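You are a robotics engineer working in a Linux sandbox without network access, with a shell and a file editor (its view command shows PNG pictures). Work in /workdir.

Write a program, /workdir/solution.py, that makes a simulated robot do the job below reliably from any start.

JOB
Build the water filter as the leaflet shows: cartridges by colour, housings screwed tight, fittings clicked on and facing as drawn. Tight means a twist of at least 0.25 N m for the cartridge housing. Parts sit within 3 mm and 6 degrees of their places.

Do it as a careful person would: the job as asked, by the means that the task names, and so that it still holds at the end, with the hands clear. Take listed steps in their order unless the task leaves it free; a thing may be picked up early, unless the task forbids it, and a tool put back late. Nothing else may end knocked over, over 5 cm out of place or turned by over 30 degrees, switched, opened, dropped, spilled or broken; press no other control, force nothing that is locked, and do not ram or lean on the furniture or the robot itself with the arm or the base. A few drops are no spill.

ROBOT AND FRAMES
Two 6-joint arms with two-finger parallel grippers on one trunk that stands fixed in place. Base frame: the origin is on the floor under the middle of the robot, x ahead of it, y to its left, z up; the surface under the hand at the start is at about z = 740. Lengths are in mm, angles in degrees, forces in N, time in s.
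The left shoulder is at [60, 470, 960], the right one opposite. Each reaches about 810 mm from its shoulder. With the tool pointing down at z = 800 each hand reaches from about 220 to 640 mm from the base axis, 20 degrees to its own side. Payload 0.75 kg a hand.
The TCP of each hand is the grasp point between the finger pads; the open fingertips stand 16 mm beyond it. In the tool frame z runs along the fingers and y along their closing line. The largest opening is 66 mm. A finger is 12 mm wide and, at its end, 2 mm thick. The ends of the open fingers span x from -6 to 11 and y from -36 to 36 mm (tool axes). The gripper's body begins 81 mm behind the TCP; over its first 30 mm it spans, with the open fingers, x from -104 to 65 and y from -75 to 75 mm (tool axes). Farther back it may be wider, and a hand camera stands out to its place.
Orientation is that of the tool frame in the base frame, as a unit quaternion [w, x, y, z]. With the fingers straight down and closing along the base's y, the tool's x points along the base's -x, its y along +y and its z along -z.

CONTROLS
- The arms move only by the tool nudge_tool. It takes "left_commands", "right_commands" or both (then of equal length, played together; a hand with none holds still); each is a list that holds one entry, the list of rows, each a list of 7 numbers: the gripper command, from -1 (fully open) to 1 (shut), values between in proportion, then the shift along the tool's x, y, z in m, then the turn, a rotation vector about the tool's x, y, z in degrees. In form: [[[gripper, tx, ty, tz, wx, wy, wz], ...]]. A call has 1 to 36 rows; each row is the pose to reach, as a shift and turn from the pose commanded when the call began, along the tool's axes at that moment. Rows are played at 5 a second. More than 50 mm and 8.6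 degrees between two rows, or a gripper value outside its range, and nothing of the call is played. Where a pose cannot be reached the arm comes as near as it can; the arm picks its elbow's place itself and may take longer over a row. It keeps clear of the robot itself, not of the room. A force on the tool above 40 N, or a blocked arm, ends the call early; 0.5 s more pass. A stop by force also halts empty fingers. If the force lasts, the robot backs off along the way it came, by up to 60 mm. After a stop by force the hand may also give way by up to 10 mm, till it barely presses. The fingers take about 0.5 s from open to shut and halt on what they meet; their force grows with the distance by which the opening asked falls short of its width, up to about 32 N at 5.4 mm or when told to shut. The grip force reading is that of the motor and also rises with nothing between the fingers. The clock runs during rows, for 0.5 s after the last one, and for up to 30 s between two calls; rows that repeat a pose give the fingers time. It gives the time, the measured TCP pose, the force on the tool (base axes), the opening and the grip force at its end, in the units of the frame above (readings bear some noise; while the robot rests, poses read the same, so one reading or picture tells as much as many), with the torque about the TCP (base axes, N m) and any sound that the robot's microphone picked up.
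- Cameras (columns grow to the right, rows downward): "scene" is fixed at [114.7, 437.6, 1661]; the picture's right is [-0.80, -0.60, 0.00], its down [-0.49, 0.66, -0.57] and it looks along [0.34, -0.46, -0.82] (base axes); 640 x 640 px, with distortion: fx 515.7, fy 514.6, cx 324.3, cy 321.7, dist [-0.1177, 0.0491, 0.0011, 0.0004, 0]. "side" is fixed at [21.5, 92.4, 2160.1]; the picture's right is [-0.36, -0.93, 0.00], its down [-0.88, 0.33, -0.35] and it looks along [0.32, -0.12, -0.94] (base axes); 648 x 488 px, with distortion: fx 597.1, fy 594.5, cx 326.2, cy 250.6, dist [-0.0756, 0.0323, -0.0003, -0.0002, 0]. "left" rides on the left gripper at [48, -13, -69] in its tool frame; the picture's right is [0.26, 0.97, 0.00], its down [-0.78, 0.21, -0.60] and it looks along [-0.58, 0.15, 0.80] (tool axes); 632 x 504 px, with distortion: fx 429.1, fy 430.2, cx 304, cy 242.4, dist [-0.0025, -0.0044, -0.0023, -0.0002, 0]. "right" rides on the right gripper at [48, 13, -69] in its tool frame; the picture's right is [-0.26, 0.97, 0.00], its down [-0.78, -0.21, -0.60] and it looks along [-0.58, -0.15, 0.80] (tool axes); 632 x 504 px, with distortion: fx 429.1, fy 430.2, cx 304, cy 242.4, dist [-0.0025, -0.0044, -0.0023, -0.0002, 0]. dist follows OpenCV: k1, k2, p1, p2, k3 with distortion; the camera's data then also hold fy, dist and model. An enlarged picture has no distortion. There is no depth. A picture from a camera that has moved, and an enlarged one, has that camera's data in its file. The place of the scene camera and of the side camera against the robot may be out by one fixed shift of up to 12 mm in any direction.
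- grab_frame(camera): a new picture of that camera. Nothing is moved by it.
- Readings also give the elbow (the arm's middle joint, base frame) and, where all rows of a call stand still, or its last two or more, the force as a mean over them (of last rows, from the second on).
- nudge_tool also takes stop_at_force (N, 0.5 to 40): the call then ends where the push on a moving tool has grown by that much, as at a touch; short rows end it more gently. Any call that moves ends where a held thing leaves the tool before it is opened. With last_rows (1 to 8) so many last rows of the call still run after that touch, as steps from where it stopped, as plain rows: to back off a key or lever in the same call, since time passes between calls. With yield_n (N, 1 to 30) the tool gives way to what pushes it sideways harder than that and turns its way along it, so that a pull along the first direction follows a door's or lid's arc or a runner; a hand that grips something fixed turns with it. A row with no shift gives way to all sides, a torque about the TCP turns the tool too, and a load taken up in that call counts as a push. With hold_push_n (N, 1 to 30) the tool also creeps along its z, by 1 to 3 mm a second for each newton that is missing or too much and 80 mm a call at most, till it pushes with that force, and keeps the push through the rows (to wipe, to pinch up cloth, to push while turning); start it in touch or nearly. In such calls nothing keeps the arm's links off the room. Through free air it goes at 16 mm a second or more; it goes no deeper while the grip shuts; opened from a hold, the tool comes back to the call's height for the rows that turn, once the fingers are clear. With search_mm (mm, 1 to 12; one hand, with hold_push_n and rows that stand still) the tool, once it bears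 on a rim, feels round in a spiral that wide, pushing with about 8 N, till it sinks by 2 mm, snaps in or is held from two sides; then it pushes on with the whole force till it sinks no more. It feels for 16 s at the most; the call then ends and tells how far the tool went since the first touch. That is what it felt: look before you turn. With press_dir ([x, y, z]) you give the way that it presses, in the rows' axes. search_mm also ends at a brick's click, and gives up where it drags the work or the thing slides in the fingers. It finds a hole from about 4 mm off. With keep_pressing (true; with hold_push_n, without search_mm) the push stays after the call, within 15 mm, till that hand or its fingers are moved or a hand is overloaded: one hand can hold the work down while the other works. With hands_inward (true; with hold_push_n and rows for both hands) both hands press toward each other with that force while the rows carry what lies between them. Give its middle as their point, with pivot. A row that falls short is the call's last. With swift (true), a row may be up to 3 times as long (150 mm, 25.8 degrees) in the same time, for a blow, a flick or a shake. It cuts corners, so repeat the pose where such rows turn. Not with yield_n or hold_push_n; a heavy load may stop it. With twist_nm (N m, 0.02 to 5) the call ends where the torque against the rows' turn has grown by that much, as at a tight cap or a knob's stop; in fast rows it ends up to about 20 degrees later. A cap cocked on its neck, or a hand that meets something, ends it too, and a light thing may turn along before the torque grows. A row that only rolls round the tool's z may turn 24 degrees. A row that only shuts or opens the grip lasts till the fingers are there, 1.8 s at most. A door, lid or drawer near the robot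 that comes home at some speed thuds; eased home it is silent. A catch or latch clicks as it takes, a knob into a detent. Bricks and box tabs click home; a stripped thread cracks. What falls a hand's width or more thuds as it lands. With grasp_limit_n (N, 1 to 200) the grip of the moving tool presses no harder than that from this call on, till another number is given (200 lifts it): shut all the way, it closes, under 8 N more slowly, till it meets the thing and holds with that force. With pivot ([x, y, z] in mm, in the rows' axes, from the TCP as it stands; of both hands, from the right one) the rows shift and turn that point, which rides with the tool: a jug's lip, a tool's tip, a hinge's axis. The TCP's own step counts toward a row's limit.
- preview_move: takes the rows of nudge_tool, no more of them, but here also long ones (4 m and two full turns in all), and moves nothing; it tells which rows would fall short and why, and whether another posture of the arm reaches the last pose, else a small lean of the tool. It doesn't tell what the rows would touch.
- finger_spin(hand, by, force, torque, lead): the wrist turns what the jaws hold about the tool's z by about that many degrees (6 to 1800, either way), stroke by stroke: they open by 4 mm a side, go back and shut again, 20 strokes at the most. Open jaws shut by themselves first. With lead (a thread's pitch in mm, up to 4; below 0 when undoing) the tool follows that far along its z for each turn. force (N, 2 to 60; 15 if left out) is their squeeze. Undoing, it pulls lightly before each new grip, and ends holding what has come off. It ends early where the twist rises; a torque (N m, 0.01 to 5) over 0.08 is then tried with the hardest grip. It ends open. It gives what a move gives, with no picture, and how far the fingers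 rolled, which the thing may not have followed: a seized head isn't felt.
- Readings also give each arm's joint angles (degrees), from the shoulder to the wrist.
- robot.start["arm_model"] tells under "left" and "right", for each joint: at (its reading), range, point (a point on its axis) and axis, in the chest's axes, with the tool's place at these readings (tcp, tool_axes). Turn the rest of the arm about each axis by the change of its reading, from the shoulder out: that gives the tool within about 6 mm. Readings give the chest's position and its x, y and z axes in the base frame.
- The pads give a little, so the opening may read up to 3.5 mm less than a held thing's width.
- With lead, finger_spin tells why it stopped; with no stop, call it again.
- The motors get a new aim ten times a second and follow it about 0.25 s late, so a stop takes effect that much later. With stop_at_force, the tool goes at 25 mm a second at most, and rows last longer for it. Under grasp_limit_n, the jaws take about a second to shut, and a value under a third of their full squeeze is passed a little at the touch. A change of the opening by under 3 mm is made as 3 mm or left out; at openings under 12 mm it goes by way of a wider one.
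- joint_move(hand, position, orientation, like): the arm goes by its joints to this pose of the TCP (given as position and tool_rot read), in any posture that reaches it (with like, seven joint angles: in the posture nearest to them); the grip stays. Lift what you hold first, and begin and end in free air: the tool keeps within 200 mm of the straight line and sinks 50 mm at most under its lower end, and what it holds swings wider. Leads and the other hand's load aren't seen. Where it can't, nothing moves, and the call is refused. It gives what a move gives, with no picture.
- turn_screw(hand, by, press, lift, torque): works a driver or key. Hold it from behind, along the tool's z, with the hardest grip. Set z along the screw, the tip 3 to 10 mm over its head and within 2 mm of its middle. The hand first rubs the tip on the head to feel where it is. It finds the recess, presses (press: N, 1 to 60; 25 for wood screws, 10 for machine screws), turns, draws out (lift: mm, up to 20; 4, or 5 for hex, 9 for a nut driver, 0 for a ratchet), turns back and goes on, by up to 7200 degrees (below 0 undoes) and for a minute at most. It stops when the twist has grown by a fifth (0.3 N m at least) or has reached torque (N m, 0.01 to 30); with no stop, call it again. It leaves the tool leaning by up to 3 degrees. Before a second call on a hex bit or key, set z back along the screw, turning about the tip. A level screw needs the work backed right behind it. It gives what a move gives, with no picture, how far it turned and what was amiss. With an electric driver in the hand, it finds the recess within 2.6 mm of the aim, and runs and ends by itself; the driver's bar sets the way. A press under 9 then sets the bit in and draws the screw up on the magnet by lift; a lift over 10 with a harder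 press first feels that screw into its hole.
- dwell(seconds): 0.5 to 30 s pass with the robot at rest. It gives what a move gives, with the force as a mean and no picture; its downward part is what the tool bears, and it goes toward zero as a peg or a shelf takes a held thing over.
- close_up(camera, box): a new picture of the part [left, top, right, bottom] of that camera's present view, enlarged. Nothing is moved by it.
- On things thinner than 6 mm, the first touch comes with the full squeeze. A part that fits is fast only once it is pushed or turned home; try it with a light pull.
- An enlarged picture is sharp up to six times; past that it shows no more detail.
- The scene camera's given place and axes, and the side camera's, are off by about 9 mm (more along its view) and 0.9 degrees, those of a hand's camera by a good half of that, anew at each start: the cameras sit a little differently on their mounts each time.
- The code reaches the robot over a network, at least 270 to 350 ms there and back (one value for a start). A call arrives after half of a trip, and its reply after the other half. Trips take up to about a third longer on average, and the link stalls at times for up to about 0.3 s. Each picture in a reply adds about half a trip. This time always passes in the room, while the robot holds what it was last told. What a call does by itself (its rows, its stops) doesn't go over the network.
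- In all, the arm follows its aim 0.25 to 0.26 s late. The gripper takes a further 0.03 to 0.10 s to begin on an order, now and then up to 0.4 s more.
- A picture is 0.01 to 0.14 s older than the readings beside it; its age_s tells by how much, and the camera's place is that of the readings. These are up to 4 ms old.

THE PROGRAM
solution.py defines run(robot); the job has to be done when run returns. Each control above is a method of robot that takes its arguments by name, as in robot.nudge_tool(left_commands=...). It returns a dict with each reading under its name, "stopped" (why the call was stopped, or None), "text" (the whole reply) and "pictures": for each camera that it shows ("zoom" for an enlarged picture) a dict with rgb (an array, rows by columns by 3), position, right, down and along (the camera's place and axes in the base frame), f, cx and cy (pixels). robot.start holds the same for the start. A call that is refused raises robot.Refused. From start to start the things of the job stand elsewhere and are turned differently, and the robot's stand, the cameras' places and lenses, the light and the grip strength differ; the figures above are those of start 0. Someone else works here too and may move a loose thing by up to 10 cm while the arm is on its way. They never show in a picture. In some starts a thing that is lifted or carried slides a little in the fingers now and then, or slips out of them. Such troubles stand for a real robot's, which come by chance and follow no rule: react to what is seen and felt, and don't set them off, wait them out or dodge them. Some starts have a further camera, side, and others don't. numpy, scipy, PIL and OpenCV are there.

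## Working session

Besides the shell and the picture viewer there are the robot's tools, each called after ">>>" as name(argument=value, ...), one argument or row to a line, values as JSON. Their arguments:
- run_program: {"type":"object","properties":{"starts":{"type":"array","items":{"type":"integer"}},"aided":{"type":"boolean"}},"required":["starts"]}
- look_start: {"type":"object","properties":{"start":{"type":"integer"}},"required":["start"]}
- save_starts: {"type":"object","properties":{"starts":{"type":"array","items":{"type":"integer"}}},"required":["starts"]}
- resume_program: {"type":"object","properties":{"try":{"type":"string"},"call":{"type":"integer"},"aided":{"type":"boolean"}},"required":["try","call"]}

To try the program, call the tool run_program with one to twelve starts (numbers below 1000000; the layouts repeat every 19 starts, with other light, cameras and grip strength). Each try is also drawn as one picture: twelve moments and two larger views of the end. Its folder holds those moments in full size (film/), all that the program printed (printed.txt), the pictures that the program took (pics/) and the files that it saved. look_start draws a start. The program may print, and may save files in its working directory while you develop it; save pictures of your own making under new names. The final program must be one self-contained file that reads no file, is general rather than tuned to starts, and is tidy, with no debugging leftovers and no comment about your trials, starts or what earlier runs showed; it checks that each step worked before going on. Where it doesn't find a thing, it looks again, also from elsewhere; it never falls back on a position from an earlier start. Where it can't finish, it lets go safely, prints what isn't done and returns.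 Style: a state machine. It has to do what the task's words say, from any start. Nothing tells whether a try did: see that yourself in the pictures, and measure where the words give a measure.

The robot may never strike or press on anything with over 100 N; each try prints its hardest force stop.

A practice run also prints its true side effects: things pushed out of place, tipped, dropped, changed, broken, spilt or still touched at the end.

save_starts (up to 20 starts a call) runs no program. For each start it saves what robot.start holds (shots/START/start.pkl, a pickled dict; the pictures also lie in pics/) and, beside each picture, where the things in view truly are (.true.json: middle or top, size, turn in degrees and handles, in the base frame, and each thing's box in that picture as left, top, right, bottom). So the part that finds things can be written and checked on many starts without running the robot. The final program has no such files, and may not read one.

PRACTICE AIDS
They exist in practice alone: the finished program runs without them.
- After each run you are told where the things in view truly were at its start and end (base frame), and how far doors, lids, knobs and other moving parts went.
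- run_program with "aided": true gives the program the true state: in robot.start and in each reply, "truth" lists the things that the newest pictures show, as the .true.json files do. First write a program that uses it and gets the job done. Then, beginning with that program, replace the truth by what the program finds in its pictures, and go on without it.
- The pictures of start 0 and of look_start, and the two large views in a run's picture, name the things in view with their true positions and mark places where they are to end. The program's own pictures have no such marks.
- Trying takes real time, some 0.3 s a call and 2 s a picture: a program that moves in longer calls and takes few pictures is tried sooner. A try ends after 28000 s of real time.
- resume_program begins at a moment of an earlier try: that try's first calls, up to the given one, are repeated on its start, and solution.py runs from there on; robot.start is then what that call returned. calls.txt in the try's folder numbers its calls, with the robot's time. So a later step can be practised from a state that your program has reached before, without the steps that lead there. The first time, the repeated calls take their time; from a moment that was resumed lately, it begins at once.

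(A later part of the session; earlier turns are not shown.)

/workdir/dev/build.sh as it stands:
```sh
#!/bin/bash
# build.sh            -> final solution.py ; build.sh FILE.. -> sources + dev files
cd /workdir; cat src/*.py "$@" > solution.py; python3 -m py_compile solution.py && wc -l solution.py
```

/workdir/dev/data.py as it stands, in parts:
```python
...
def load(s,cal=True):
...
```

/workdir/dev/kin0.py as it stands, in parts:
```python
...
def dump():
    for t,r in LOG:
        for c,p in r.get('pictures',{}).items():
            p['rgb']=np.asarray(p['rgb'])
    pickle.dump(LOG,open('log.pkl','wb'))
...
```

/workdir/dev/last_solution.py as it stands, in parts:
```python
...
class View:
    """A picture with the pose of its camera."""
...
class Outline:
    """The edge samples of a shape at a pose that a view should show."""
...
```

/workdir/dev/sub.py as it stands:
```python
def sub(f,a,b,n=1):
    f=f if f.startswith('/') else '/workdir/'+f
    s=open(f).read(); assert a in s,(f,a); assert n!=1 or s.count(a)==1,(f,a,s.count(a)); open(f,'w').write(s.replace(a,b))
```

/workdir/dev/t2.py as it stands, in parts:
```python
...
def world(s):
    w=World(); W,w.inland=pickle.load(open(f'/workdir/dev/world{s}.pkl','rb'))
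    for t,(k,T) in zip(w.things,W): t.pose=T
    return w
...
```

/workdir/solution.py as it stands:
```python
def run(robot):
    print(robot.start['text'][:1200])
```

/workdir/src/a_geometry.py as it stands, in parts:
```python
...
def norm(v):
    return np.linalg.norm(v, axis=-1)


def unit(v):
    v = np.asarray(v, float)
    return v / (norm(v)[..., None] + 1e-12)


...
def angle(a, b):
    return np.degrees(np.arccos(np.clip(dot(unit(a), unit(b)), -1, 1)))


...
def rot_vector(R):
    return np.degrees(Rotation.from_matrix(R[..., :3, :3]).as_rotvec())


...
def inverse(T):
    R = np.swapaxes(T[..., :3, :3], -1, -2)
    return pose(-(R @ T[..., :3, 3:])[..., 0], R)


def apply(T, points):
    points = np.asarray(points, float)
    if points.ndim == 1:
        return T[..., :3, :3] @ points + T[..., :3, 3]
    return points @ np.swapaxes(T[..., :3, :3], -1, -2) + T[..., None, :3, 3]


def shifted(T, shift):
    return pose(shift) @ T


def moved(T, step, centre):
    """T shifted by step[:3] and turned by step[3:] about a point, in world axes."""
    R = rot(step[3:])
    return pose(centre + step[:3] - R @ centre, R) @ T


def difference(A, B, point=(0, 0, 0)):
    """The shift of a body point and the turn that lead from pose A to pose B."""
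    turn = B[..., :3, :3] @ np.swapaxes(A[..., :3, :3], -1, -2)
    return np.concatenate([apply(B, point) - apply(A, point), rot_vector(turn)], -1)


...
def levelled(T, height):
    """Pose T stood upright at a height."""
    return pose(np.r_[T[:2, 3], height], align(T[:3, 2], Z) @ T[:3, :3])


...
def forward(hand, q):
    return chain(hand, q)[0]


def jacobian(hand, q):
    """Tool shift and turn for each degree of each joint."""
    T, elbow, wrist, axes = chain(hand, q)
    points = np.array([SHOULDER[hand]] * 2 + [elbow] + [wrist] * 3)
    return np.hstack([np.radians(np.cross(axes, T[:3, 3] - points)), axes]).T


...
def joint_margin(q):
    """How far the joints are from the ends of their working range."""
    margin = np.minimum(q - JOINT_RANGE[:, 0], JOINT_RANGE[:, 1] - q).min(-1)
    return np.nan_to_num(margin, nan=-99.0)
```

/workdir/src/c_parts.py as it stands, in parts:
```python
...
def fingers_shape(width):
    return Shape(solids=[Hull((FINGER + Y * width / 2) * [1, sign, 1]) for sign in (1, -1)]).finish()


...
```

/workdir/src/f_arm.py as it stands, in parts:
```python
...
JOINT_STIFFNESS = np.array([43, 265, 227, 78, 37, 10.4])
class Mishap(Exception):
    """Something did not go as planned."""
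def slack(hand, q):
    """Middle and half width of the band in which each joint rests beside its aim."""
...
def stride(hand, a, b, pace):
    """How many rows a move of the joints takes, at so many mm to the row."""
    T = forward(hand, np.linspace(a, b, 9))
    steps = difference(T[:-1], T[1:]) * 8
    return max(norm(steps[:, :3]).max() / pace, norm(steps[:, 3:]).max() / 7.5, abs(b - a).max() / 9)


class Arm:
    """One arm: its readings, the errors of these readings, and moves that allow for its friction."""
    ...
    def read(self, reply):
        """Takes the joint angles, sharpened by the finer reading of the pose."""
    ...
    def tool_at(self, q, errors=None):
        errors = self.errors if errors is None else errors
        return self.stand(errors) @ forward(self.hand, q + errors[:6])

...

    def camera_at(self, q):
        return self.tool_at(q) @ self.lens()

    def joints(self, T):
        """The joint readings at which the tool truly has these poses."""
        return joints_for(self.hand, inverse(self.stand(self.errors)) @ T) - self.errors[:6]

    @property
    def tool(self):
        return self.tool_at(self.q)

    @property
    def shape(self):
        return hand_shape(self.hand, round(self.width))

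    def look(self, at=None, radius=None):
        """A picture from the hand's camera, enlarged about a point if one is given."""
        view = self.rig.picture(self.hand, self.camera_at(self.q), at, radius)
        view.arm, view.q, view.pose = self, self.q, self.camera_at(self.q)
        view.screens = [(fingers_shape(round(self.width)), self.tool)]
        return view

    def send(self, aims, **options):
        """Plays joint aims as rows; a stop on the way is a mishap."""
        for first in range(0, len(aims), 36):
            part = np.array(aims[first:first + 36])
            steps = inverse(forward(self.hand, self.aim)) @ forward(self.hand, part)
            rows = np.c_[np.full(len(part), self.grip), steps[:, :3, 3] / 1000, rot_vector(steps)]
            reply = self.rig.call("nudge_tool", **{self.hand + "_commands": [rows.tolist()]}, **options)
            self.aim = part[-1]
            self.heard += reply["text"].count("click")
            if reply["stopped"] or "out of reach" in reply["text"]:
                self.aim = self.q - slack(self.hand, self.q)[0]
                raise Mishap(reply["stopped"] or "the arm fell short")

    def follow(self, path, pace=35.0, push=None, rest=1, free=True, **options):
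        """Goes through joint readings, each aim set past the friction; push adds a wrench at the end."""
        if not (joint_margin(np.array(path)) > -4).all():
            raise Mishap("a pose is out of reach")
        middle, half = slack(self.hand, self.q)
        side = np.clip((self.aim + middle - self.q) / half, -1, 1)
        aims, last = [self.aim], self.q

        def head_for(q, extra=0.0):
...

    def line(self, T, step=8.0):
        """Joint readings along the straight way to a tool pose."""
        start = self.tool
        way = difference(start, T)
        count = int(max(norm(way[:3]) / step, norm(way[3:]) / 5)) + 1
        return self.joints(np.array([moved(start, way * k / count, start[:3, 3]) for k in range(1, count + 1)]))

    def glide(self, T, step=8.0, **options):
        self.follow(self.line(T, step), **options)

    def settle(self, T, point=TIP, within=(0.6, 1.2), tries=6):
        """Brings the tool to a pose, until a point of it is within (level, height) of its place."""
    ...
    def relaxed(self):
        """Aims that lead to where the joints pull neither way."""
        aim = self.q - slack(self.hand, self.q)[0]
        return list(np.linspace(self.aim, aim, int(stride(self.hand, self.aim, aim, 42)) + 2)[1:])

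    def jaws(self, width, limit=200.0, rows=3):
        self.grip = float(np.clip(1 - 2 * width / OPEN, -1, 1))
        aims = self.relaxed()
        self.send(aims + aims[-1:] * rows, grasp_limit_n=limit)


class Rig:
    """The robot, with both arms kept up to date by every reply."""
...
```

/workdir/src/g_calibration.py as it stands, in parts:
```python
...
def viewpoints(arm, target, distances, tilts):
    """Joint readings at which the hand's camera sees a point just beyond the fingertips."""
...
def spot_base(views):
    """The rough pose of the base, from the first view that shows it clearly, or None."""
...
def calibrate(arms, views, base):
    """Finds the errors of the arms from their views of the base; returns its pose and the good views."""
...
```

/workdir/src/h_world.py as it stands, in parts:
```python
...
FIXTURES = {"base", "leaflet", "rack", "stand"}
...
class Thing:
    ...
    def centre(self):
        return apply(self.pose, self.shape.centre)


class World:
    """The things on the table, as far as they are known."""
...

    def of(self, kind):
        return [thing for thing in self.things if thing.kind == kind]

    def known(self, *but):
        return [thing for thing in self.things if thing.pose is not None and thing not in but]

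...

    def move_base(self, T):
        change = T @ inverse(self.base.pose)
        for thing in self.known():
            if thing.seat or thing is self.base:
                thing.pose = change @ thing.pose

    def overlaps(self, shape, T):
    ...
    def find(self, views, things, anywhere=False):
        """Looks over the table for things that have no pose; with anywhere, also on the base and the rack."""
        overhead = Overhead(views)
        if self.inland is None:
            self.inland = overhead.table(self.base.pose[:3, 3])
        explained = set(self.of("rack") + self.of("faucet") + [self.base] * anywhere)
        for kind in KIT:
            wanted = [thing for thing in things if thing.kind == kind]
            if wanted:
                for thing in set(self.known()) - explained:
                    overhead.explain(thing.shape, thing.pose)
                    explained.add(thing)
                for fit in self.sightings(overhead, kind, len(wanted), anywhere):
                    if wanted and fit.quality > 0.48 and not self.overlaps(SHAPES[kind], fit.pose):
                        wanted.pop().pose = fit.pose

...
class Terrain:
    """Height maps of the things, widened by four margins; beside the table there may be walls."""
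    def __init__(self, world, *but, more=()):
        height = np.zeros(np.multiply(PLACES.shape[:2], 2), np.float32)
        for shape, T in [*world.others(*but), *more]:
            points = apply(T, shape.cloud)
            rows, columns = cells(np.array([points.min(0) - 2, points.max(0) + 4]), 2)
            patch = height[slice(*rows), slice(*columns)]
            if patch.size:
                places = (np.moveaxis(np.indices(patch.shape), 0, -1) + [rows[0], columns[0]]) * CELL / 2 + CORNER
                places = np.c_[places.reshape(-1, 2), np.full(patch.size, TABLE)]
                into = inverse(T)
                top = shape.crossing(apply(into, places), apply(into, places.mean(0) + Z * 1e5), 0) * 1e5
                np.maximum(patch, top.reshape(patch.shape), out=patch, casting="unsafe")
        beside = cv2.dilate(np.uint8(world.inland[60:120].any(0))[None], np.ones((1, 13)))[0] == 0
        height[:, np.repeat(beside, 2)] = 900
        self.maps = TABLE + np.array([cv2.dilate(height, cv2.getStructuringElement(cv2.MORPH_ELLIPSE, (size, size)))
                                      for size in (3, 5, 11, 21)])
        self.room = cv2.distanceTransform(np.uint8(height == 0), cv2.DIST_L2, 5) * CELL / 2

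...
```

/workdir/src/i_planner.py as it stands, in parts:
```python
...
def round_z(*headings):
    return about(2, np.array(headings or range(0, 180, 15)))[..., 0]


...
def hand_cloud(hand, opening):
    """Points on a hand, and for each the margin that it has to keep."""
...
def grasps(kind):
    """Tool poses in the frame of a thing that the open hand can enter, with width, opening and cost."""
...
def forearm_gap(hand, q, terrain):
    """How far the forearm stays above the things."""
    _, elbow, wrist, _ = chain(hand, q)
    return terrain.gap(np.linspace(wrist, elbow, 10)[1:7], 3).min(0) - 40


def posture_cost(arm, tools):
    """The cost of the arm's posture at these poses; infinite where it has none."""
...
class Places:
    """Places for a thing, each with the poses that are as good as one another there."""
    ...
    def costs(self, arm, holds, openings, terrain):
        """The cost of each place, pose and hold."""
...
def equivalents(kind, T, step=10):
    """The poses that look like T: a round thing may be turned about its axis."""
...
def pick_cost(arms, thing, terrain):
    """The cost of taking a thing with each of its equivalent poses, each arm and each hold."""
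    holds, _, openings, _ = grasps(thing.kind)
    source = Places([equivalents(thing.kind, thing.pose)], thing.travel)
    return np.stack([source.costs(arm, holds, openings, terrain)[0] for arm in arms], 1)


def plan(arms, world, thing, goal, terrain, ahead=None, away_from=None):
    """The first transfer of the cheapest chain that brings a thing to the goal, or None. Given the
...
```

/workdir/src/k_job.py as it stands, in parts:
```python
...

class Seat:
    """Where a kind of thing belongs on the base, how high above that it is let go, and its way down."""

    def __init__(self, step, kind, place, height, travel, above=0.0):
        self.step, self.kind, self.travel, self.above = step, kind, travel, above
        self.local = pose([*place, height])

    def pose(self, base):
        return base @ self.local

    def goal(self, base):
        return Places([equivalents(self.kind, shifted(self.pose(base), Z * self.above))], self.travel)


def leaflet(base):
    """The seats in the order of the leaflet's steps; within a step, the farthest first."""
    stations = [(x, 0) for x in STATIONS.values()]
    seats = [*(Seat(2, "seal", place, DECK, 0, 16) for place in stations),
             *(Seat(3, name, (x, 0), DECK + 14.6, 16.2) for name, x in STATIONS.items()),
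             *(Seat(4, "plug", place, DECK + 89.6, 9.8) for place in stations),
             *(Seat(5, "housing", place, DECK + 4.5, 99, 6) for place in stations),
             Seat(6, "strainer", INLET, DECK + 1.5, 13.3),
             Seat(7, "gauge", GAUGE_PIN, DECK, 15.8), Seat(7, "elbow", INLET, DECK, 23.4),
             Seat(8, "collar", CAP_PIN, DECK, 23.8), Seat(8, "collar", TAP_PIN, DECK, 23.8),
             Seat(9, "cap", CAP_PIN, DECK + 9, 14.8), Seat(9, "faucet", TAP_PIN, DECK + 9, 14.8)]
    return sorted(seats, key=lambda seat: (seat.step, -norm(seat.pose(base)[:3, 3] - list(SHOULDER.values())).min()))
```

```bash
cd /workdir; cat > /tmp/e.py <<'EOF'
import sys; sys.path.insert(0,'/workdir/dev')
from sub import sub
s=open('src/f_arm.py').read()
a=s.index('    def follow('); b=s.index('    def line(')
s=s[:a]+'''    def follow(self, path, pace=35.0, push=None, free=True, **options):
        """Goes through joint readings, each aim set past the friction; push is a force on top of that."""
        if not (joint_margin(np.array(path)) > -4).all():
            raise Mishap("a pose is out of reach")
        middle, half = slack(self.hand, self.q)
        side = np.clip((self.aim + middle - self.q) / half, -1, 1)
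        aims, last = [self.aim], self.q

        def head_for(q):
            middle, half = slack(self.hand, q)
            aim = q - middle + half * side
            if push is not None:
                aim += push @ jacobian(self.hand, q)[:3] / 1000 / np.radians(np.radians(JOINT_STIFFNESS))
            count = max(stride(self.hand, aims[-1], aim, 42 if push is None else 14), stride(self.hand, last, q, pace))
            aims.extend(np.linspace(aims[-1], aim, int(count) + 2)[1:])

        for index, q in enumerate(path):
            moving = abs(q - last) > 0.05
            side = np.where(moving, np.sign(q - last), side)
            if index == 0:
                head_for(last)
            head_for(q)
            last = q
        self.send(aims[1:] + aims[-1:], **options)
        if free and push is None:
            middle, half = slack(self.hand, self.q)
            found = (self.aim + middle - self.q) / half
            self.aim = self.aim + 0.6 * half * (np.where(moving, side, np.clip(found, -1, 1)) - found)

'''+s[b:]
open('src/f_arm.py','w').write(s)
sub('src/h_world.py','''    def move_base(self, T):
        change = T @ inverse(self.base.pose)
        for thing in self.known():
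            if thing.seat or thing is self.base:
                thing.pose = change @ thing.pose
''','''    def move_base(self, T):
        self.base.pose = levelled(T, TABLE)
        for thing in self.known():
            if thing.seat:
                thing.pose = thing.seat.pose(self.base.pose)
''')
EOF
python3 /tmp/e.py
cat > src/j_skills.py <<'EOF'


# ---------------------------------------------------------------- skills

PARK = np.array([0, -25, 105, 0, 90, 0.0])
SURVEY = np.array([[19, 21, 72, -46, 95, -109], [7, 24, 59, -23, 102, -57], [-45, -4, 94, 0, 106, -56],
                   [-14, 9, 81, 27, 89, 102], [11, 17, 74, 27, 57, 95], [19, -11, 113, 45, 53, 82],
                   [42, 20, 66, 24, 99, 53], [20, 6, 88, 27, 103, 10]], float)
HELD = np.array([0.2] * 3 + [0.1] * 3)
FIXED = np.array([0.3, 0.3, 0.5, 4, 4, 1])
PECKS = np.vstack([np.zeros((2, 3)), round_z(0, 120, 240, 60, 180, 300) * 1.3, round_z(30, 150, 270, 90, 210, 330) * 2.3])
SQUEEZE = {"seal": 10.0}
TIGHT = 0.5


def ascent(hand, q, level):
    """Joint readings on the way straight up to a level, the wrist kept as it is."""
    path = [q]
    while (rise := level - forward(hand, path[-1])[2, 3]) > 3 and len(path) < 20:
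        J = jacobian(hand, path[-1])[:3, :3]
        step = np.linalg.solve(J.T @ J + 0.01 * np.eye(3), J[2] * min(rise, 25))
        path.append(np.r_[np.clip(path[-1][:3] + step, *JOINT_RANGE[:3].T), q[3:]])
    return path


def best(fits):
    return max(fits, key=lambda fit: fit.quality)


class Worker:
    """What the robot does with one arm at a time, while the other is parked."""

    def __init__(self, robot):
        self.rig, self.world = Rig(robot), World()
        self.arms = list(self.rig.arms.values())
        self.arm = self.arms[0]
        self.load = self.hold = None

    # Getting about

    def use(self, arm):
        if arm is not self.arm:
            self.travel(PARK)
            self.arm = arm

    def travel(self, goal):
        """Goes to joint readings: up, across at the lowest level that is clear, and down."""
        arm, hand = self.arm, self.arm.hand
        if joint_margin(goal) < -4:
            raise Mishap("a pose is out of reach")
        cloud = hand_cloud(hand, round(arm.width))[0]
        if self.load:
            cloud = np.vstack([cloud, apply(inverse(self.hold), self.load.shape.cloud)])
        terrain, routes = Terrain(self.world), []
        for level in np.arange(TABLE + 40, TABLE + 400, 25):
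            up, down = ascent(hand, arm.q, level), ascent(hand, goal, level)
            across = np.linspace(up[-1], down[-1], int(stride(hand, up[-1], down[-1], 15)) + 2)
            gap = min(terrain.gap(apply(arm.tool_at(across), cloud), 3).min(), forearm_gap(hand, across, terrain).min())
            routes.append((gap - 0.01 * level, up[1:] + down[::-1]))
            if gap > 25:
                break
        arm.follow(max(routes, key=lambda route: route[0])[1])

    def look_from(self, postures):
        views = []
        for q in postures:
            self.travel(q)
            views.append(self.arm.look())
        return views

    def look_round(self, point, count):
        """Pictures of a place from as different sides as the arm can get to."""
        arm, terrain = self.arm, Terrain(self.world)
        q = viewpoints(arm, point, [250, 320], [10, 25, 40, 52])
        tools = arm.tool_at(q)
        q = q[(tools[:, 2, 3] > TABLE + 165) & (tools[:, 0, 3] < 600) & (q[:, 4] > 20) & (abs(q[:, 5]) < 130)
              & (abs(q[:, 3]) < 100)]
        q = q[terrain.gap(apply(arm.tool_at(q), arm.shape.cloud[::5]), 3).min(1, initial=99) > 25]
        chosen, tour = [], [arm.q]
        for _ in range(min(count, len(q))):
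            apart = np.min([norm((q - other) * [2, 2, 1.5, 1, 1, 0.6]) for other in chosen or tour], 0)
            chosen.append(q[apart.argmax() if chosen else apart.argmin()])
        while chosen:
            tour.append(chosen.pop(np.argmin([abs(other - tour[-1]).max() for other in chosen])))
        return self.look_from(tour[1:])

    # Looking closely

    def observe(self, thing, expected):
        """The pose of a loose thing that should rest before the hand's camera."""
        views, others = [self.arm.look()], self.world.others(thing)
        fit = judge(views, thing.kind, expected, others)
        if fit.quality < 0.7:
            turns = (0,) if thing.kind in ROUND and abs(expected[2, 2]) > 0.99 else range(-30, 31, 6)
            fit = best([fit, judge(views, thing.kind, expected, others, 25, turns)])
        if fit.quality < 0.45:
            thing.pose = None
            raise Mishap(f"the {thing.kind} is not where it was")
        thing.pose = fit.pose
        return fit.pose

    def regard_load(self, view):
        """Finds how the load sits in the fingers."""
        shape, tool, others = self.load.shape, self.arm.tool, self.world.others()
        fit = fit_pose([view], shape, self.load_pose, HELD, others)
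        if fit.quality < 0.7:
            slips = [moved(np.eye(4), np.array([x, 0, z, 0, turn, 0.0]), TIP / 2)
                     for x, z, turn in product((-4, 0, 4), (-3, 3), (-20, -7, 7, 20))]
            fit = best([fit, *(fit_pose([view], shape, tool @ slip @ inverse(self.hold), HELD, others) for slip in slips)])
        if fit.quality < 0.35:
            raise Mishap(f"the {self.load.kind} is not seen in the fingers")
        self.hold = inverse(fit.pose) @ tool

    def regard_host(self, view, host):
        """The pose, as this view has it, of the base or of another thing that takes a part."""
        others = self.world.others(host) + ([(self.load.shape, self.load_pose)] if self.load else [])
        fit = fit_pose([view], host.shape, host.pose, FIXED, others, reach=5)
        if fit.quality < 0.55:
            starts = search([view], host.shape, host.pose, 25, range(-6, 7, 2), others)
            fit = best([fit, *(fit_pose([view], host.shape, T, FIXED, others) for _, T in starts)])
        if fit.quality < 0.4:
            raise Mishap(f"the {host.kind} is not where it was")
        if host is self.world.base:
            self.world.move_base(fit.pose)
        return fit.pose

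    def line_up(self, host, local):
        """Looks at the load and at its host; returns the pose that the load is to get."""
        view = self.arm.look()
        self.regard_load(view)
        return self.regard_host(view, host) @ local

    # Handling

    @property
    def load_pose(self):
        return self.arm.tool @ inverse(self.hold)

    def height_over(self, target):
        return self.load_pose[2, 3] - target[2, 3]

    def bring(self, target, shift, within=(0.45, 1.2)):
        self.arm.settle(shifted(target, shift) @ self.hold, inverse(self.hold)[:3, 3], within)

    def lower(self, target, height, force=0.0):
        self.arm.glide(shifted(target, Z * height) @ self.hold, free=False, push=-Z * force)

    def pick(self, thing, transfer):
        self.use(transfer.arm)
        arm = self.arm
        arm.jaws(transfer.opening)
        self.travel(arm.joints(transfer.source @ transfer.hold @ pose(-Z * BACK)))
        source = self.observe(thing, transfer.source)
        change = difference(transfer.source, source, thing.shape.centre)
        if norm(change[:3]) > 7 or norm(change[3:]) > 9:
            return False
        arm.settle(source @ transfer.hold @ pose(-Z * BACK / 2), within=(1.5, 3))
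        arm.settle(source @ transfer.hold, within=(0.9, 1.0))
        arm.jaws(0, SQUEEZE.get(thing.kind, 200.0), 6)
        if not -4.5 < arm.width - transfer.width < 3:
            self.let_go(transfer.opening)
            raise Mishap(f"the fingers missed the {thing.kind}")
        self.load, self.hold, thing.pose = thing, inverse(source) @ arm.tool, None
        arm.glide(shifted(arm.tool, Z * (thing.travel + 25)))
        thing.travel = 0.0
        self.regard_load(arm.look())
        return True

    def let_go(self, opening):
        arm = self.arm
        if self.load:
            self.load.pose, self.load = self.load_pose, None
        arm.jaws(opening, rows=4)
        arm.glide(arm.tool @ pose(-Z * BACK))

    def carry(self, transfer):
        """Brings the load over its place; returns the pose chosen there."""
        terrain = Terrain(self.world, transfer.places.host)
        places = Places([transfer.poses], transfer.places.travel)
        holds = np.array([self.hold, transfer.hold])
        actual, planned = places.costs(self.arm, holds, np.full(2, transfer.opening), terrain)[0].T
        cost = np.minimum(actual, planned + 2 + posture_cost(self.arm, transfer.poses @ self.hold))
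        if cost.min() == np.inf:
            raise Mishap(f"the {self.load.kind} sits badly in the fingers")
        target = transfer.poses[cost.argmin()]
        self.travel(self.arm.joints(shifted(target, Z * (places.travel + 25)) @ self.hold))
        return target

    def set_down(self, target):
        self.regard_load(self.arm.look())
        self.bring(target, Z * 5, (2, 2))
        self.lower(target, -3)

    def insert(self, host, local, travel, entry):
        """Lowers the load onto or into its host; it is clear of it at travel, and fits closely below entry."""
        target = self.line_up(host, local)
        for height in sorted({travel, entry}, reverse=True):
            self.bring(target, Z * (height + 7), (1, 2))
            target = self.line_up(host, local)
        for peck in PECKS:
            self.bring(target, peck + Z * (entry + 2.5))
            self.lower(shifted(target, peck), max(entry - 9, -3), 2)
            if self.height_over(target) < entry - 2.8:
                self.lower(target, -2, 2)
                return self.line_up(host, local)
            self.arm.glide(shifted(target, Z * (entry + 5)) @ self.hold)
            target = self.line_up(host, local)
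        raise Mishap(f"the {self.load.kind} does not go on")

    def push_home(self, host, local, target):
        """Pushes harder and harder till the load clicks."""
        self.arm.heard = 0
        for force in (6, 12, 18, 24, 28):
            self.lower(target, -3, force)
            if self.arm.heard:
                break
        self.arm.send(self.arm.relaxed())
        return self.line_up(host, local)

    def hook_seal(self, local):
        """Dips the far side of the seal behind its boss and draws it up to it, ready to drop."""
        base = self.world.base
        self.bring(self.line_up(base, local), Z * 20, (1, 2))
        target = self.line_up(base, local)
        grip = apply(target @ self.hold, TIP)
        inward = unit((target[:3, 3] - grip) * [1, 1, 0])
        target = moved(target, np.r_[inward * 0.3, np.cross(Z, inward) * 10], grip)
        lowest = apply(target @ self.hold, fingers_shape(6).cloud)[:, 2].min()
        target = shifted(target, Z * (TABLE + DECK + 15.4 - lowest))
        self.bring(target, inward * 1.5 + Z * 9)
        self.bring(target, inward * 1.5, (0.6, 0.8))
        self.lower(shifted(target, -inward * 1.2), 0)

    def best_stroke(self, housing):
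        """The arm and the tool poses of a long and easy clockwise stroke on a housing's cap."""
        holds = grasps("housing")[0] @ pose(X * TIP[0])
        holds = holds[(holds[:, 2, 3] > 90) & (holds[:, 2, 2] < -0.6)]
        poses = equivalents("housing", housing.pose)[::-1]
        terrain, options = Terrain(self.world, housing), []
        for arm, count in product(self.arms, (19, 13, 10, 7, 5)):
            windows = (np.arange(len(poses))[:, None] + np.arange(count)) % len(poses)
            cost = Places([poses]).costs(arm, holds, np.full(len(holds), OPEN), terrain)[0][windows].max(1)
            q = arm.joints(poses[:, None] @ holds)[windows]
            cost[~(abs(np.diff(q, axis=1)).max((1, 3)) < 25)] = np.inf
            start, hold = np.unravel_index(cost.argmin(), cost.shape)
            options.append((cost.min() + 25 / count + 0.5 * (arm is not self.arm), arm, poses[windows[start]] @ holds[hold]))
        cost, arm, tools = min(options, key=lambda option: option[0])
        if cost == np.inf:
            raise Mishap("no arm can turn the housing")
        return arm, inverse(housing.pose) @ tools

    def twist(self):
        return abs(self.arm.torque @ self.arm.tool[:3, 2])

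    def screw(self, housing):
        """Turns a housing stroke by stroke till it is tight."""
        arm, stroke = self.best_stroke(housing)
        self.use(arm)
        arm.jaws(OPEN)
        self.travel(arm.joints(housing.pose @ stroke[0] @ pose(-Z * BACK)))
        place = levelled(self.observe(housing, housing.pose), housing.pose[2, 3])
        arm.settle(place @ stroke[0] @ pose(-Z * BACK / 2), within=(1.5, 3))
        turned_so_far = 0
        while turned_so_far < 1300:
            tools = shifted(place, -Z * min(turned_so_far / 120, 6)) @ stroke
            arm.settle(tools[0], within=(0.9, 2))
            arm.jaws(0, rows=5)
            if abs(arm.width - 55) > 4:
                break
            tight = self.turn(tools)
            done = int(norm(rot_vector(inverse(tools) @ arm.tool)).argmin())
            turned_so_far += max(done, 3) * 10
            if tight:
                return self.let_go(OPEN)
            arm.jaws(OPEN)
            arm.follow(arm.joints(tools[done::-1]))
        self.let_go(OPEN)
        raise Mishap("the housing does not get tight")

    def turn(self, tools):
        """One stroke, pressing down; tells whether the thread has come tight."""
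        arm = self.arm
        halves = [moved(a, difference(a, b) * share, a[:3, 3]) for a, b in zip(tools, tools[1:]) for share in (0.5, 1)]
        try:
            arm.follow(arm.joints(np.array(halves[:-3])), push=-Z * 8, twist_nm=0.3)
            if self.twist() < 0.25:
                return False
        except Mishap:
            pass
        here = arm.tool
        axis = tools[:, :3, 3].mean(0)
        for degrees in (4, 7, 10, 13, 16):
            arm.glide(moved(here, np.r_[0, 0, 0, 0, 0, -degrees], axis), push=-Z * 8)
            if self.twist() > TIGHT:
                return True
        return False
EOF
python3 - <<'EOF'
s=open('/workdir/src/k_job.py').read()
s=s[:s.index('class Seat')]+'''class Seat:
    """Where a kind of thing belongs on the base. It is let go so far above that; from there, it is clear
    of its host at travel and fits it closely below entry."""

    def __init__(self, step, kind, place, height, travel, above=0.0, entry=None):
        self.step, self.kind, self.travel, self.above = step, kind, travel, above
        self.entry = travel if entry is None else entry
        self.local = pose([*place, height])
        self.thing = None

    def pose(self, base):
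        return base @ self.local

    def goal(self, base):
        return Places([equivalents(self.kind, shifted(self.pose(base), Z * self.above))], self.travel)


def leaflet(base):
    """The seats in the order of the leaflet's steps; within a step, the farthest first."""
    stations = [(x, 0) for x in STATIONS.values()]
    seats = [*(Seat(2, "seal", place, DECK, 0, 19) for place in stations),
             *(Seat(3, name, (x, 0), DECK + 14.6, 16.2) for name, x in STATIONS.items()),
             *(Seat(4, "plug", place, DECK + 89.6, 9.8) for place in stations),
             *(Seat(5, "housing", place, DECK + 4.5, 99, 6, 4.1) for place in stations),
             Seat(6, "strainer", INLET, DECK + 1.5, 13.3),
             Seat(7, "gauge", GAUGE_PIN, DECK, 15.8), Seat(7, "elbow", INLET, DECK, 23.4),
             Seat(8, "collar", CAP_PIN, DECK, 23.8), Seat(8, "collar", TAP_PIN, DECK, 23.8),
             Seat(9, "cap", CAP_PIN, DECK + 9, 14.8), Seat(9, "faucet", TAP_PIN, DECK + 9, 14.8)]
    return sorted(seats, key=lambda seat: (seat.step, -norm(seat.pose(base)[:3, 3] - list(SHOULDER.values())).min()))


CLICKING = {"plug", "gauge", "elbow", "cap", "faucet"}
TALL = {*STATIONS, "plug", "housing", "gauge", "faucet"}


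class Job:
    """The state machine: each state is a method that returns the next one."""

    def __init__(self, robot):
        self.worker = Worker(robot)
        self.world = self.worker.world
        self.seats = []
        self.seat = self.thing = self.transfer = self.target = None
        self.mishaps, self.doubt = 0, False

    def run(self):
        state = self.survey
        while state:
            try:
                state = state()
            except Mishap as mishap:
                print(f"Setback: {mishap}.")
                self.mishaps += 1
                state = self.recover if self.mishaps < 12 else None

    def survey(self):
        """Finds the base, learns the errors of the arms from it, and finds all other things."""
        worker, world = self.worker, self.world
        for arm in worker.arms:
            arm.follow([PARK])
        views = []
        for arm in worker.arms:
            worker.use(arm)
            views += worker.look_from(SURVEY)
        world.base.pose = spot_base(views)
        if world.base.pose is None:
            raise Mishap("the base is not seen")
        for arm in worker.arms[::-1]:
            worker.use(arm)
            place = world.base.pose[:3, 3]
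            views += worker.look_round(place + unit(SHOULDER[arm.hand] - place) * [50, 50, 0] + Z * DECK, 8)
        base, _ = calibrate(worker.rig.arms, views, world.base.pose)
        world.move_base(base)
        world.find(views, world.things[1:])
        self.seats = leaflet(world.base.pose)
        return self.choose

    def search(self):
        """Looks over the whole table again, and closely where the last thing was."""
        worker, world = self.worker, self.world
        views = []
        for arm in sorted(worker.arms, key=lambda arm: arm is not worker.arm):
            worker.use(arm)
            views += worker.look_round(self.last_place, 3) + worker.look_from(SURVEY)
        for thing in world.known(world.base):
            if not thing.seat and thing.kind not in FIXTURES:
                fit = judge(views, thing.kind, thing.pose, world.others(thing))
                thing.pose = fit.pose if fit.quality > 0.48 else None
        world.find(views, [thing for thing in world.things if thing.pose is None], anywhere=True)
        if any(thing.pose is None for thing in world.of(self.seat.kind)):
            raise Mishap(f"a {self.seat.kind} is not found")
        return self.choose

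    def choose(self):
        """Takes the next seat of the leaflet and plans the next move for it."""
        world, arms = self.world, self.worker.arms
        waiting = [seat for seat in self.seats if not seat.thing]
        if not waiting:
            return self.finish
        self.seat = waiting[0]
        things = [thing for thing in world.of(self.seat.kind) if not thing.seat]
        if any(thing.pose is None for thing in things):
            return self.search
        self.goal = self.seat.goal(world.base.pose)
        options = self.rescues(waiting) or self.moves(things, self.goal) or self.clearings(things, self.goal)
        if not options:
            raise Mishap(f"no way to move the {self.seat.kind}")
        self.thing, self.transfer = min(options, key=lambda option: option[1].cost)
        return self.pick

    def moves(self, things, goal):
        plans = [(thing, plan(self.worker.arms, self.world, thing, goal, Terrain(self.world, thing))) for thing in things]
        return [(thing, transfer) for thing, transfer in plans if transfer]

    def loose(self):
        return [thing for thing in self.world.known() if not thing.seat and thing.kind not in FIXTURES]

    def put_aside(self, thing, waiting, away_from=None):
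        """The move, if any, that brings a thing to where it can wait for its turn."""
        world, base = self.world, self.world.base.pose
        turn = [seat.kind for seat in waiting].index(thing.kind)
        ahead = Terrain(world, thing, more=[(SHAPES[seat.kind], seat.pose(base)) for seat in waiting[:turn]])
        transfer = plan(self.worker.arms, world, thing, waiting[turn].goal(base), Terrain(world, thing), ahead, away_from)
        return [(thing, transfer)] if transfer else []

    def rescues(self, waiting):
        """The move of a thing behind the base that the next part would shut off."""
        world, seat = self.world, waiting[0]
        if seat.kind in TALL:
            terrains = [Terrain(world, *self.loose(), more=more)
                        for more in ((), [(SHAPES[seat.kind], seat.pose(world.base.pose))])]
            for thing in self.loose():
                if thing.centre[0] > world.base.pose[0, 3] and any(later.kind == thing.kind for later in waiting[1:]):
                    now, then = (pick_cost(self.worker.arms, thing, terrain).min() for terrain in terrains)
                    if then > now + 1.5 and (options := self.put_aside(thing, waiting)):
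                        return options
        return []

    def clearings(self, things, goal):
        """The move of a loose thing that is in the way of those wanted."""
        waiting = [seat for seat in self.seats if not seat.thing]
        for thing in things:
            for other in sorted(self.loose(), key=lambda other: norm(other.centre - thing.centre))[1:4]:
                if plan(self.worker.arms, self.world, thing, goal, Terrain(self.world, thing, other)):
                    if options := self.put_aside(other, waiting, thing.centre):
                        return options
        return []

    def pick(self):
        self.last_place = self.thing.centre
        return self.carry if self.worker.pick(self.thing, self.transfer) else self.choose

    def carry(self):
        self.target = self.worker.carry(self.transfer)
        self.last_place = self.target[:3, 3]
        return self.mount if self.transfer.places is self.goal else self.set_down

    def set_down(self):
        worker, places = self.worker, self.transfer.places
        if places.host:
            worker.insert(places.host, inverse(places.host.pose) @ self.target, places.travel, places.travel)
        else:
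            worker.set_down(self.target)
        worker.let_go(self.transfer.opening)
        self.thing.travel = places.travel
        worker.observe(self.thing, self.target)
        return self.choose

    def mount(self):
        worker, seat, host = self.worker, self.seat, self.world.base
        if seat.kind == "plug":
            host = min((other.thing for other in self.seats if other.kind in STATIONS),
                       key=lambda thing: norm(thing.centre - self.target[:3, 3]))
        local = inverse(host.pose) @ self.target
        if seat.kind == "seal":
            worker.hook_seal(local)
        else:
            target = worker.insert(host, local, seat.travel, seat.entry)
            if seat.kind in CLICKING:
                worker.push_home(host, local, target)
        worker.let_go(self.transfer.opening)
        return self.tighten if seat.kind == "housing" else self.check

    def tighten(self):
        self.worker.screw(self.thing)
        return self.check

    def check(self):
        """Looks whether the part sits in its place."""
        worker, world, thing, seat = self.worker, self.world, self.thing, self.seat
        view = worker.arm.look()
        released, thing.pose = thing.pose, seat.pose(world.base.pose)
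        wanted = seat.pose(worker.regard_host(view, world.base))
        fit = best(fit_pose([view], thing.shape, T, HELD, world.others(thing)) for T in (wanted, released))
        miss = difference(wanted, fit.pose)
        turn = angle(wanted[:3, 2], fit.pose[:3, 2]) if thing.kind in ROUND else norm(miss[3:])
        if fit.quality < 0.4 or norm(miss[:3]) > 2 or turn > 4.5:
            thing.pose, thing.travel = (fit.pose if fit.quality > 0.4 else None), seat.travel
            raise Mishap(f"the {thing.kind} does not sit right")
        thing.seat, seat.thing = seat, thing
        return self.choose

    def recover(self):
        worker = self.worker
        if worker.load:
            worker.load = None
        worker.arm.jaws(OPEN)
        return self.choose

    def finish(self):
        self.worker.travel(PARK)
        print("The water filter is built.")


def run(robot):
    Job(robot).run()
'''
open('/workdir/src/k_job.py','w').write(s)
import sys; sys.path.insert(0,'/workdir/dev')
from sub import sub
sub('src/h_world.py','''        height = np.zeros(np.multiply(PLACES.shape[:2], 2), np.float32)
''','''        height = np.full(np.multiply(PLACES.shape[:2], 2), 0 if world.surveyed else 130, np.float32)
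''')
sub('src/h_world.py','''        beside = cv2.dilate(np.uint8(world.inland[60:120].any(0))[None], np.ones((1, 13)))[0] == 0
        height[:, np.repeat(beside, 2)] = 900
''','''        if world.surveyed:
            beside = cv2.dilate(np.uint8(world.inland[60:120].any(0))[None], np.ones((1, 13)))[0] == 0
            height[:, np.repeat(beside, 2)] = 900
''')
sub('src/h_world.py','''    def of(self, kind):''','''    @property
    def surveyed(self):
        return self.inland is not None

    def of(self, kind):''')
sub('src/h_world.py','''        if self.inland is None:''','''        if not self.surveyed:''')
EOF
cat > dev/h.py <<'EOF'


# ---- dev harness
import pickle, os, time, json, sys, traceback
np.set_printoptions(precision=1,suppress=True,linewidth=220,legacy='1.25')
CFG=json.load(open('/workdir/dev/cfg.json'))
LOGF=open('log.txt','a'); DEV={'n':0,'t':0,'p':0,'last':None}
def log(*a): print(f"{DEV['n']:4d} {DEV['t']:5.0f}",*a,file=LOGF,flush=True)
def overlay(v,items,name,others=()):
    im=v.rgb.copy()
    for (sh,T),col in zip(items,((255,0,255),(0,255,255),(255,255,0))):
        for u in Outline(v,sh,T,others).pixels: cv2.circle(im,(int(u[0]*16),int(u[1]*16)),14,col,-1,cv2.LINE_AA,4)
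    cv2.imwrite(f"p{DEV['n']:04d}{name}.jpg",im[...,::-1],[cv2.IMWRITE_JPEG_QUALITY,88])
class Counted:
    def __init__(s,robot): s.r=robot; s.start=robot.start; s.Refused=robot.Refused
    def __getattr__(s,k):
        def f(**a):
            r=getattr(s.r,k)(**a); DEV['n']+=1; DEV['t']=r.get('time',DEV['t'])
            if 'truth' in r and r['truth']: DEV['truth']=r['truth']
            if 'left_position' in r:
                DEV['last']=r
                extra=[l for l in r['text'].split('\n') if not l.startswith(('left','right','time','chest','truth')) and l.strip()]
                if k=='nudge_tool' and (extra or r['stopped']): log('   !!',r['stopped'] or '',*extra)
            return r
        return f
def snapshot(job):
    w=job.worker; W=job.world
    return dict(n=DEV['n'],t=DEV['t'],arms=[{k:v for k,v in a.__dict__.items() if k!='rig'} for a in w.arms],arm=w.arms.index(w.arm),
        cams={k:dict(rgb=v.rgb,f=v.focal[0],fy=v.focal[1],cx=v.middle[0],cy=v.middle[1],dist=v.lens,position=v.eye,right=v.pose[:3,0],down=v.pose[:3,1],along=v.pose[:3,2]) for k,v in w.rig.cameras.items() if k in HANDS} if not DEV.get('cams') else DEV['cams'],
        things=[(t.pose,t.travel,job.seats.index(t.seat) if t.seat else None) for t in W.things],inland=W.inland,base0=DEV.get('base0'),kinds=[s.kind for s in job.seats],last=getattr(job,'last_place',None))
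def restore(robot,d):
    job=Job.__new__(Job); w=Worker.__new__(Worker); rig=Rig.__new__(Rig); rig.robot=robot; rig.cameras={k:View(p) for k,p in d['cams'].items()}; rig.arms={}
    for a in d['arms']:
        arm=rig.arms[a['hand']]=Arm.__new__(Arm); arm.__dict__=dict(a,rig=rig)
    R=Rig; globals()['Rig']=lambda robot: rig
    job.__init__(robot); globals()['Rig']=R
    job.worker.arm=job.worker.arms[d['arm']]; W=job.world; W.inland=d['inland']; DEV.update(n=d['n'],t=d['t'],base0=d['base0']); job.last_place=d['last']
    job.seats=[s for s in leaflet(d['base0']) if s.kind in d['kinds']]
    for t,(P,tr,k) in zip(W.things,d['things']):
        t.pose,t.travel=P,tr
        if k is not None: t.seat=job.seats[k]; t.seat.thing=t
    return job
def patch(cls,name):
    def deco(f):
        old=getattr(cls,name)
        def new(self,*a,**k): return f(old,self,*a,**k)
        new.__name__=name; setattr(cls,name,new)
    return deco
_best=best; _fit=fit_pose; _judge=judge; LAST={}
def fit_pose(*a,**k):
    f=_fit(*a,**k); LAST.setdefault('fits',[]).append(f); return f
def judge(*a,**k):
    f=_judge(*a,**k); LAST.setdefault('judged',[]).append(f); return f
def top(key):
    fs=LAST.pop(key,[]); return (_best(fs),len(fs)) if fs else (Fit(np.eye(4)),0)
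@patch(Arm,'look')
def _(old,s,*a):
    LAST.clear(); LAST['view']=old(s,*a); return LAST['view']
@patch(Worker,'observe')
def _(old,s,thing,T):
    try: return old(s,thing,T)
    finally:
        f,n=top('judged'); log(f'  observe {thing.kind} q{f.quality:.2f} s{f.seen:.2f} n{n}',difference(T,f.pose,thing.shape.centre)); overlay(LAST['view'],[(thing.shape,f.pose)],'obs_'+thing.kind)
@patch(Worker,'regard_load')
def _(old,s,view):
    P=s.load_pose; LAST.pop('fits',0)
    try: return old(s,view)
    finally:
        f,n=top('fits'); log(f'  load {s.load.kind} q{f.quality:.2f} s{f.seen:.2f} n{n}',difference(P,f.pose),'w',s.arm.width); overlay(view,[(s.load.shape,f.pose)],'look_'+s.load.kind)
@patch(Worker,'regard_host')
def _(old,s,view,host):
    P=host.pose; LAST.pop('fits',0)
    try: return old(s,view,host)
    finally:
        f,n=top('fits'); log(f'  host {host.kind} q{f.quality:.2f} s{f.seen:.2f} n{n}',difference(P,f.pose))
        if s.load: overlay(view,[(s.load.shape,s.load_pose),(host.shape,f.pose)],'look_'+s.load.kind,s.world.others(host)+[(s.load.shape,s.load_pose)])
@patch(Worker,'line_up')
def _(old,s,host,local):
    T=old(s,host,local); log('  rel',difference(T,s.load_pose)); return T
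@patch(Worker,'bring')
def _(old,s,T,shift,*a):
    n=DEV['n']; old(s,T,shift,*a); log('  bring',shift,'miss',difference(shifted(T,shift),s.load_pose),'n',DEV['n']-n)
@patch(Worker,'lower')
def _(old,s,T,h,force=0.0):
    try: old(s,T,h,force)
    finally: log(f'  lower {h:.1f} F{force}',difference(T,s.load_pose),'F',s.arm.force,'w',s.arm.width)
@patch(Arm,'jaws')
def _(old,s,w,*a,**k):
    T=s.tool; old(s,w,*a,**k); log(f'  jaws {w} -> {s.width}',difference(T,s.tool,TIP)[:3])
@patch(Worker,'turn')
def _(old,s,tools,*a):
    r=old(s,tools,*a); log('  turn',r,f'{s.twist():.2f}',s.arm.force,'at',norm(rot_vector(inverse(tools)@s.arm.tool)).argmin(),'of',len(tools),'lean',angle(tools[0,:3,2],-Z).round(),s.arm.tool[:3,3]-tools[0,:3,3]); return r
@patch(Job,'check')
def _(old,s):
    try: return old(s)
    finally:
        f,n=top('fits'); T=s.seat.pose(s.world.base.pose); log(f'  check {s.thing.kind} q{f.quality:.2f} s{f.seen:.2f}',difference(T,f.pose)); overlay(LAST['view'],[(s.thing.shape,f.pose)],'chk_'+s.thing.kind,s.world.others(s.thing))
@patch(Job,'pick')
def _(old,s):
    t=s.transfer; log(f"TRANSFER {s.thing.kind} {t.arm.hand} from",s.thing.centre.round(),f'tilt {angle(s.thing.pose[:3,2],Z):.0f} lean {angle((t.source@t.hold)[:3,2],-Z):.0f} w {t.width} ->','SEAT' if t.places is s.goal else 'STAND' if t.places.host else 'table',t.poses[0,:3,3].round(),f'tilt {angle(t.poses[0,:3,2],Z):.0f} lean {angle((t.poses[0]@t.hold)[:3,2],-Z):.0f} cost {t.cost:.1f}')
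    return old(s)
@patch(Job,'survey')
def _(old,s):
    r=old(s); DEV['base0']=s.world.base.pose
    log('found',[(t.kind,None if t.pose is None else t.centre.round().tolist()) for t in s.world.things]); [log(a.hand,a.errors) for a in s.worker.arms]; return r
def run(robot):
    robot=Counted(robot); state=None
    if CFG.get('resume'):
        job=restore(robot,pickle.load(open(CFG['resume'],'rb'))); job.survey=job.choose
    else: job=Job(robot)
    for name in [n for n in 'survey search choose pick carry set_down mount tighten check recover finish press nudge'.split() if hasattr(job,n)]:
        def wrapped(f=getattr(job,name),name=name):
            if name=='choose':
                if CFG.get('kinds'): job.seats=[s for s in job.seats if s.kind in CFG['kinds'] or s.thing]
                pickle.dump(snapshot(job),open(f"c{DEV['n']:04d}.pkl",'wb'))
                if sum(bool(s.thing) for s in job.seats)>=CFG.get('seats',99) or job.mishaps>=CFG.get('mishaps',99): return None
            t0=time.process_time()
            try: return f()
            except Mishap as m: log('MISHAP',name,m); raise
            finally:
                if time.process_time()-t0>5: log('  cpu',name,round(time.process_time()-t0))
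        setattr(job,name,wrapped)
    if CFG.get('resume'): job.survey=job.choose
    try: job.run()
    except Exception: log(traceback.format_exc()); print(traceback.format_exc()[-300:])
    log('END seated',sum(bool(s.thing) for s in job.seats),'mishaps',job.mishaps); print('seated',sum(bool(s.thing) for s in job.seats),'of',len(job.seats),'calls',DEV['n'])
EOF
echo '{"kinds":["seal"],"mishaps":3}' > dev/cfg.json; dev/build.sh dev/h.py
```

```text
2156 solution.py
```

>>> run_program(
  starts=[32,37],
)

```text
start 32: the program ran to its end; ended at 60 s after 26 calls; force stops 0; side effects: none; picture: runs/024_start32/film.png
truly, at the start (base frame, mm): water filter base middle [509.0, 66.0, 770.0], turned -81.0 degrees; housing seal middle [503.0, 486.0, 766.0], turned -86.0 degrees; sediment cartridge middle [335.0, 238.0, 782.0], turned 15.0 degrees; cartridge plug middle [307.0, 290.0, 750.0], turned 77.0 degrees; housing seal middle [508.0, 418.0, 766.0], turned -86.0 degrees; carbon cartridge middle [295.0, 139.0, 782.0], turned 33.0 degrees; cartridge plug middle [700.0, 322.0, 750.0], turned 70.0 degrees; housing seal middle [512.0, 350.0, 766.0], turned -86.0 degrees; resin cartridge middle [352.0, 443.0, 782.0], turned 73.0 degrees; cartridge plug middle [376.0, 144.0, 750.0], turned 152.0 degrees; inlet strainer middle [659.0, 113.0, 751.0], turned -63.0 degrees; chrome collar middle [535.0, -277.0, 744.0], turned -91.0 degrees; chrome collar middle [280.0, -102.0, 744.0], turned -129.0 degrees; cartridge housing middle [581.0, -179.0, 768.0], turned 3.0 degrees; cartridge housing middle [581.0, -389.0, 768.0], turned 81.0 degrees; cartridge housing middle [453.0, -228.0, 796.0], turned -95.0 degrees
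truly, at the end (base frame, mm): water filter base middle [509.0, 66.0, 770.0], turned -81.0 degrees; housing seal middle [503.0, 486.0, 766.0], turned -86.0 degrees; sediment cartridge middle [335.0, 238.0, 782.0], turned 15.0 degrees; cartridge plug middle [307.0, 290.0, 750.0], turned 77.0 degrees; housing seal middle [508.0, 418.0, 766.0], turned -86.0 degrees; carbon cartridge middle [295.0, 139.0, 782.0], turned 33.0 degrees; cartridge plug middle [700.0, 322.0, 750.0], turned 70.0 degrees; housing seal middle [512.0, 350.0, 766.0], turned -86.0 degrees; resin cartridge middle [352.0, 443.0, 782.0], turned 73.0 degrees; cartridge plug middle [376.0, 144.0, 750.0], turned 152.0 degrees; inlet strainer middle [659.0, 113.0, 751.0], turned -63.0 degrees; chrome collar middle [535.0, -277.0, 744.0], turned -91.0 degrees; chrome collar middle [280.0, -102.0, 744.0], turned -129.0 degrees; cartridge housing middle [581.0, -179.0, 768.0], turned 3.0 degrees; cartridge housing middle [581.0, -389.0, 768.0], turned 81.0 degrees; cartridge housing middle [453.0, -228.0, 796.0], turned -95.0 degrees
Setback: stopped in row 14 (right hand): the arm was blocked (hand on something outside); the commanded pose is now the measured one.
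The water filter is built.
seated 0 of 0 calls 26

start 37: the program ran to its end; ended at 360 s after 163 calls; force stops 0; side effects: none; picture: runs/024_start37/film.png
truly, at the start (base frame, mm): water filter base middle [481.0, 4.0, 770.0], turned -84.0 degrees; housing seal middle [529.0, 389.0, 766.0], turned -90.0 degrees; sediment cartridge middle [293.0, 110.0, 782.0], turned 53.0 degrees; cartridge plug middle [373.0, 48.0, 750.0], turned -120.0 degrees; housing seal middle [529.0, 321.0, 766.0], turned -90.0 degrees; carbon cartridge middle [361.0, 224.0, 782.0], turned -124.0 degrees; cartridge plug middle [299.0, 207.0, 750.0], turned -179.0 degrees; housing seal middle [529.0, 253.0, 766.0], turned -90.0 degrees; resin cartridge middle [379.0, 294.0, 782.0], turned 167.0 degrees; cartridge plug middle [612.0, 282.0, 750.0], turned -63.0 degrees; inlet strainer middle [599.0, 357.0, 748.0], turned -54.0 degrees; chrome collar middle [356.0, -451.0, 744.0], turned 141.0 degrees; chrome collar middle [428.0, -232.0, 744.0], turned 70.0 degrees; cartridge housing middle [624.0, -247.0, 768.0], turned 97.0 degrees; cartridge housing middle [621.0, -435.0, 768.0], turned -159.0 degrees; cartridge housing middle [538.0, -260.0, 796.0], turned -113.0 degrees
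truly, at the end (base frame, mm): water filter base middle [481.0, 4.0, 770.0], turned -84.0 degrees; housing seal middle [480.0, 4.0, 772.0], turned 168.0 degrees; sediment cartridge middle [293.0, 110.0, 782.0], turned 53.0 degrees; cartridge plug middle [373.0, 48.0, 750.0], turned -120.0 degrees; housing seal middle [481.0, 4.0, 777.0], turned -105.0 degrees; carbon cartridge middle [361.0, 224.0, 782.0], turned -124.0 degrees; cartridge plug middle [299.0, 207.0, 750.0], turned -179.0 degrees; housing seal middle [481.0, 5.0, 782.0], turned 144.0 degrees; resin cartridge middle [379.0, 294.0, 782.0], turned 167.0 degrees; cartridge plug middle [612.0, 282.0, 750.0], turned -63.0 degrees; inlet strainer middle [599.0, 357.0, 748.0], turned -54.0 degrees; chrome collar middle [356.0, -451.0, 744.0], turned 141.0 degrees; chrome collar middle [428.0, -232.0, 744.0], turned 70.0 degrees; cartridge housing middle [624.0, -247.0, 768.0], turned 97.0 degrees; cartridge housing middle [621.0, -435.0, 768.0], turned -159.0 degrees; cartridge housing middle [538.0, -260.0, 796.0], turned -113.0 degrees
Setback: the seal does not sit right.
Setback: the seal does not sit right.
Setback: the seal does not sit right.
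seated 0 of 3 calls 163
```

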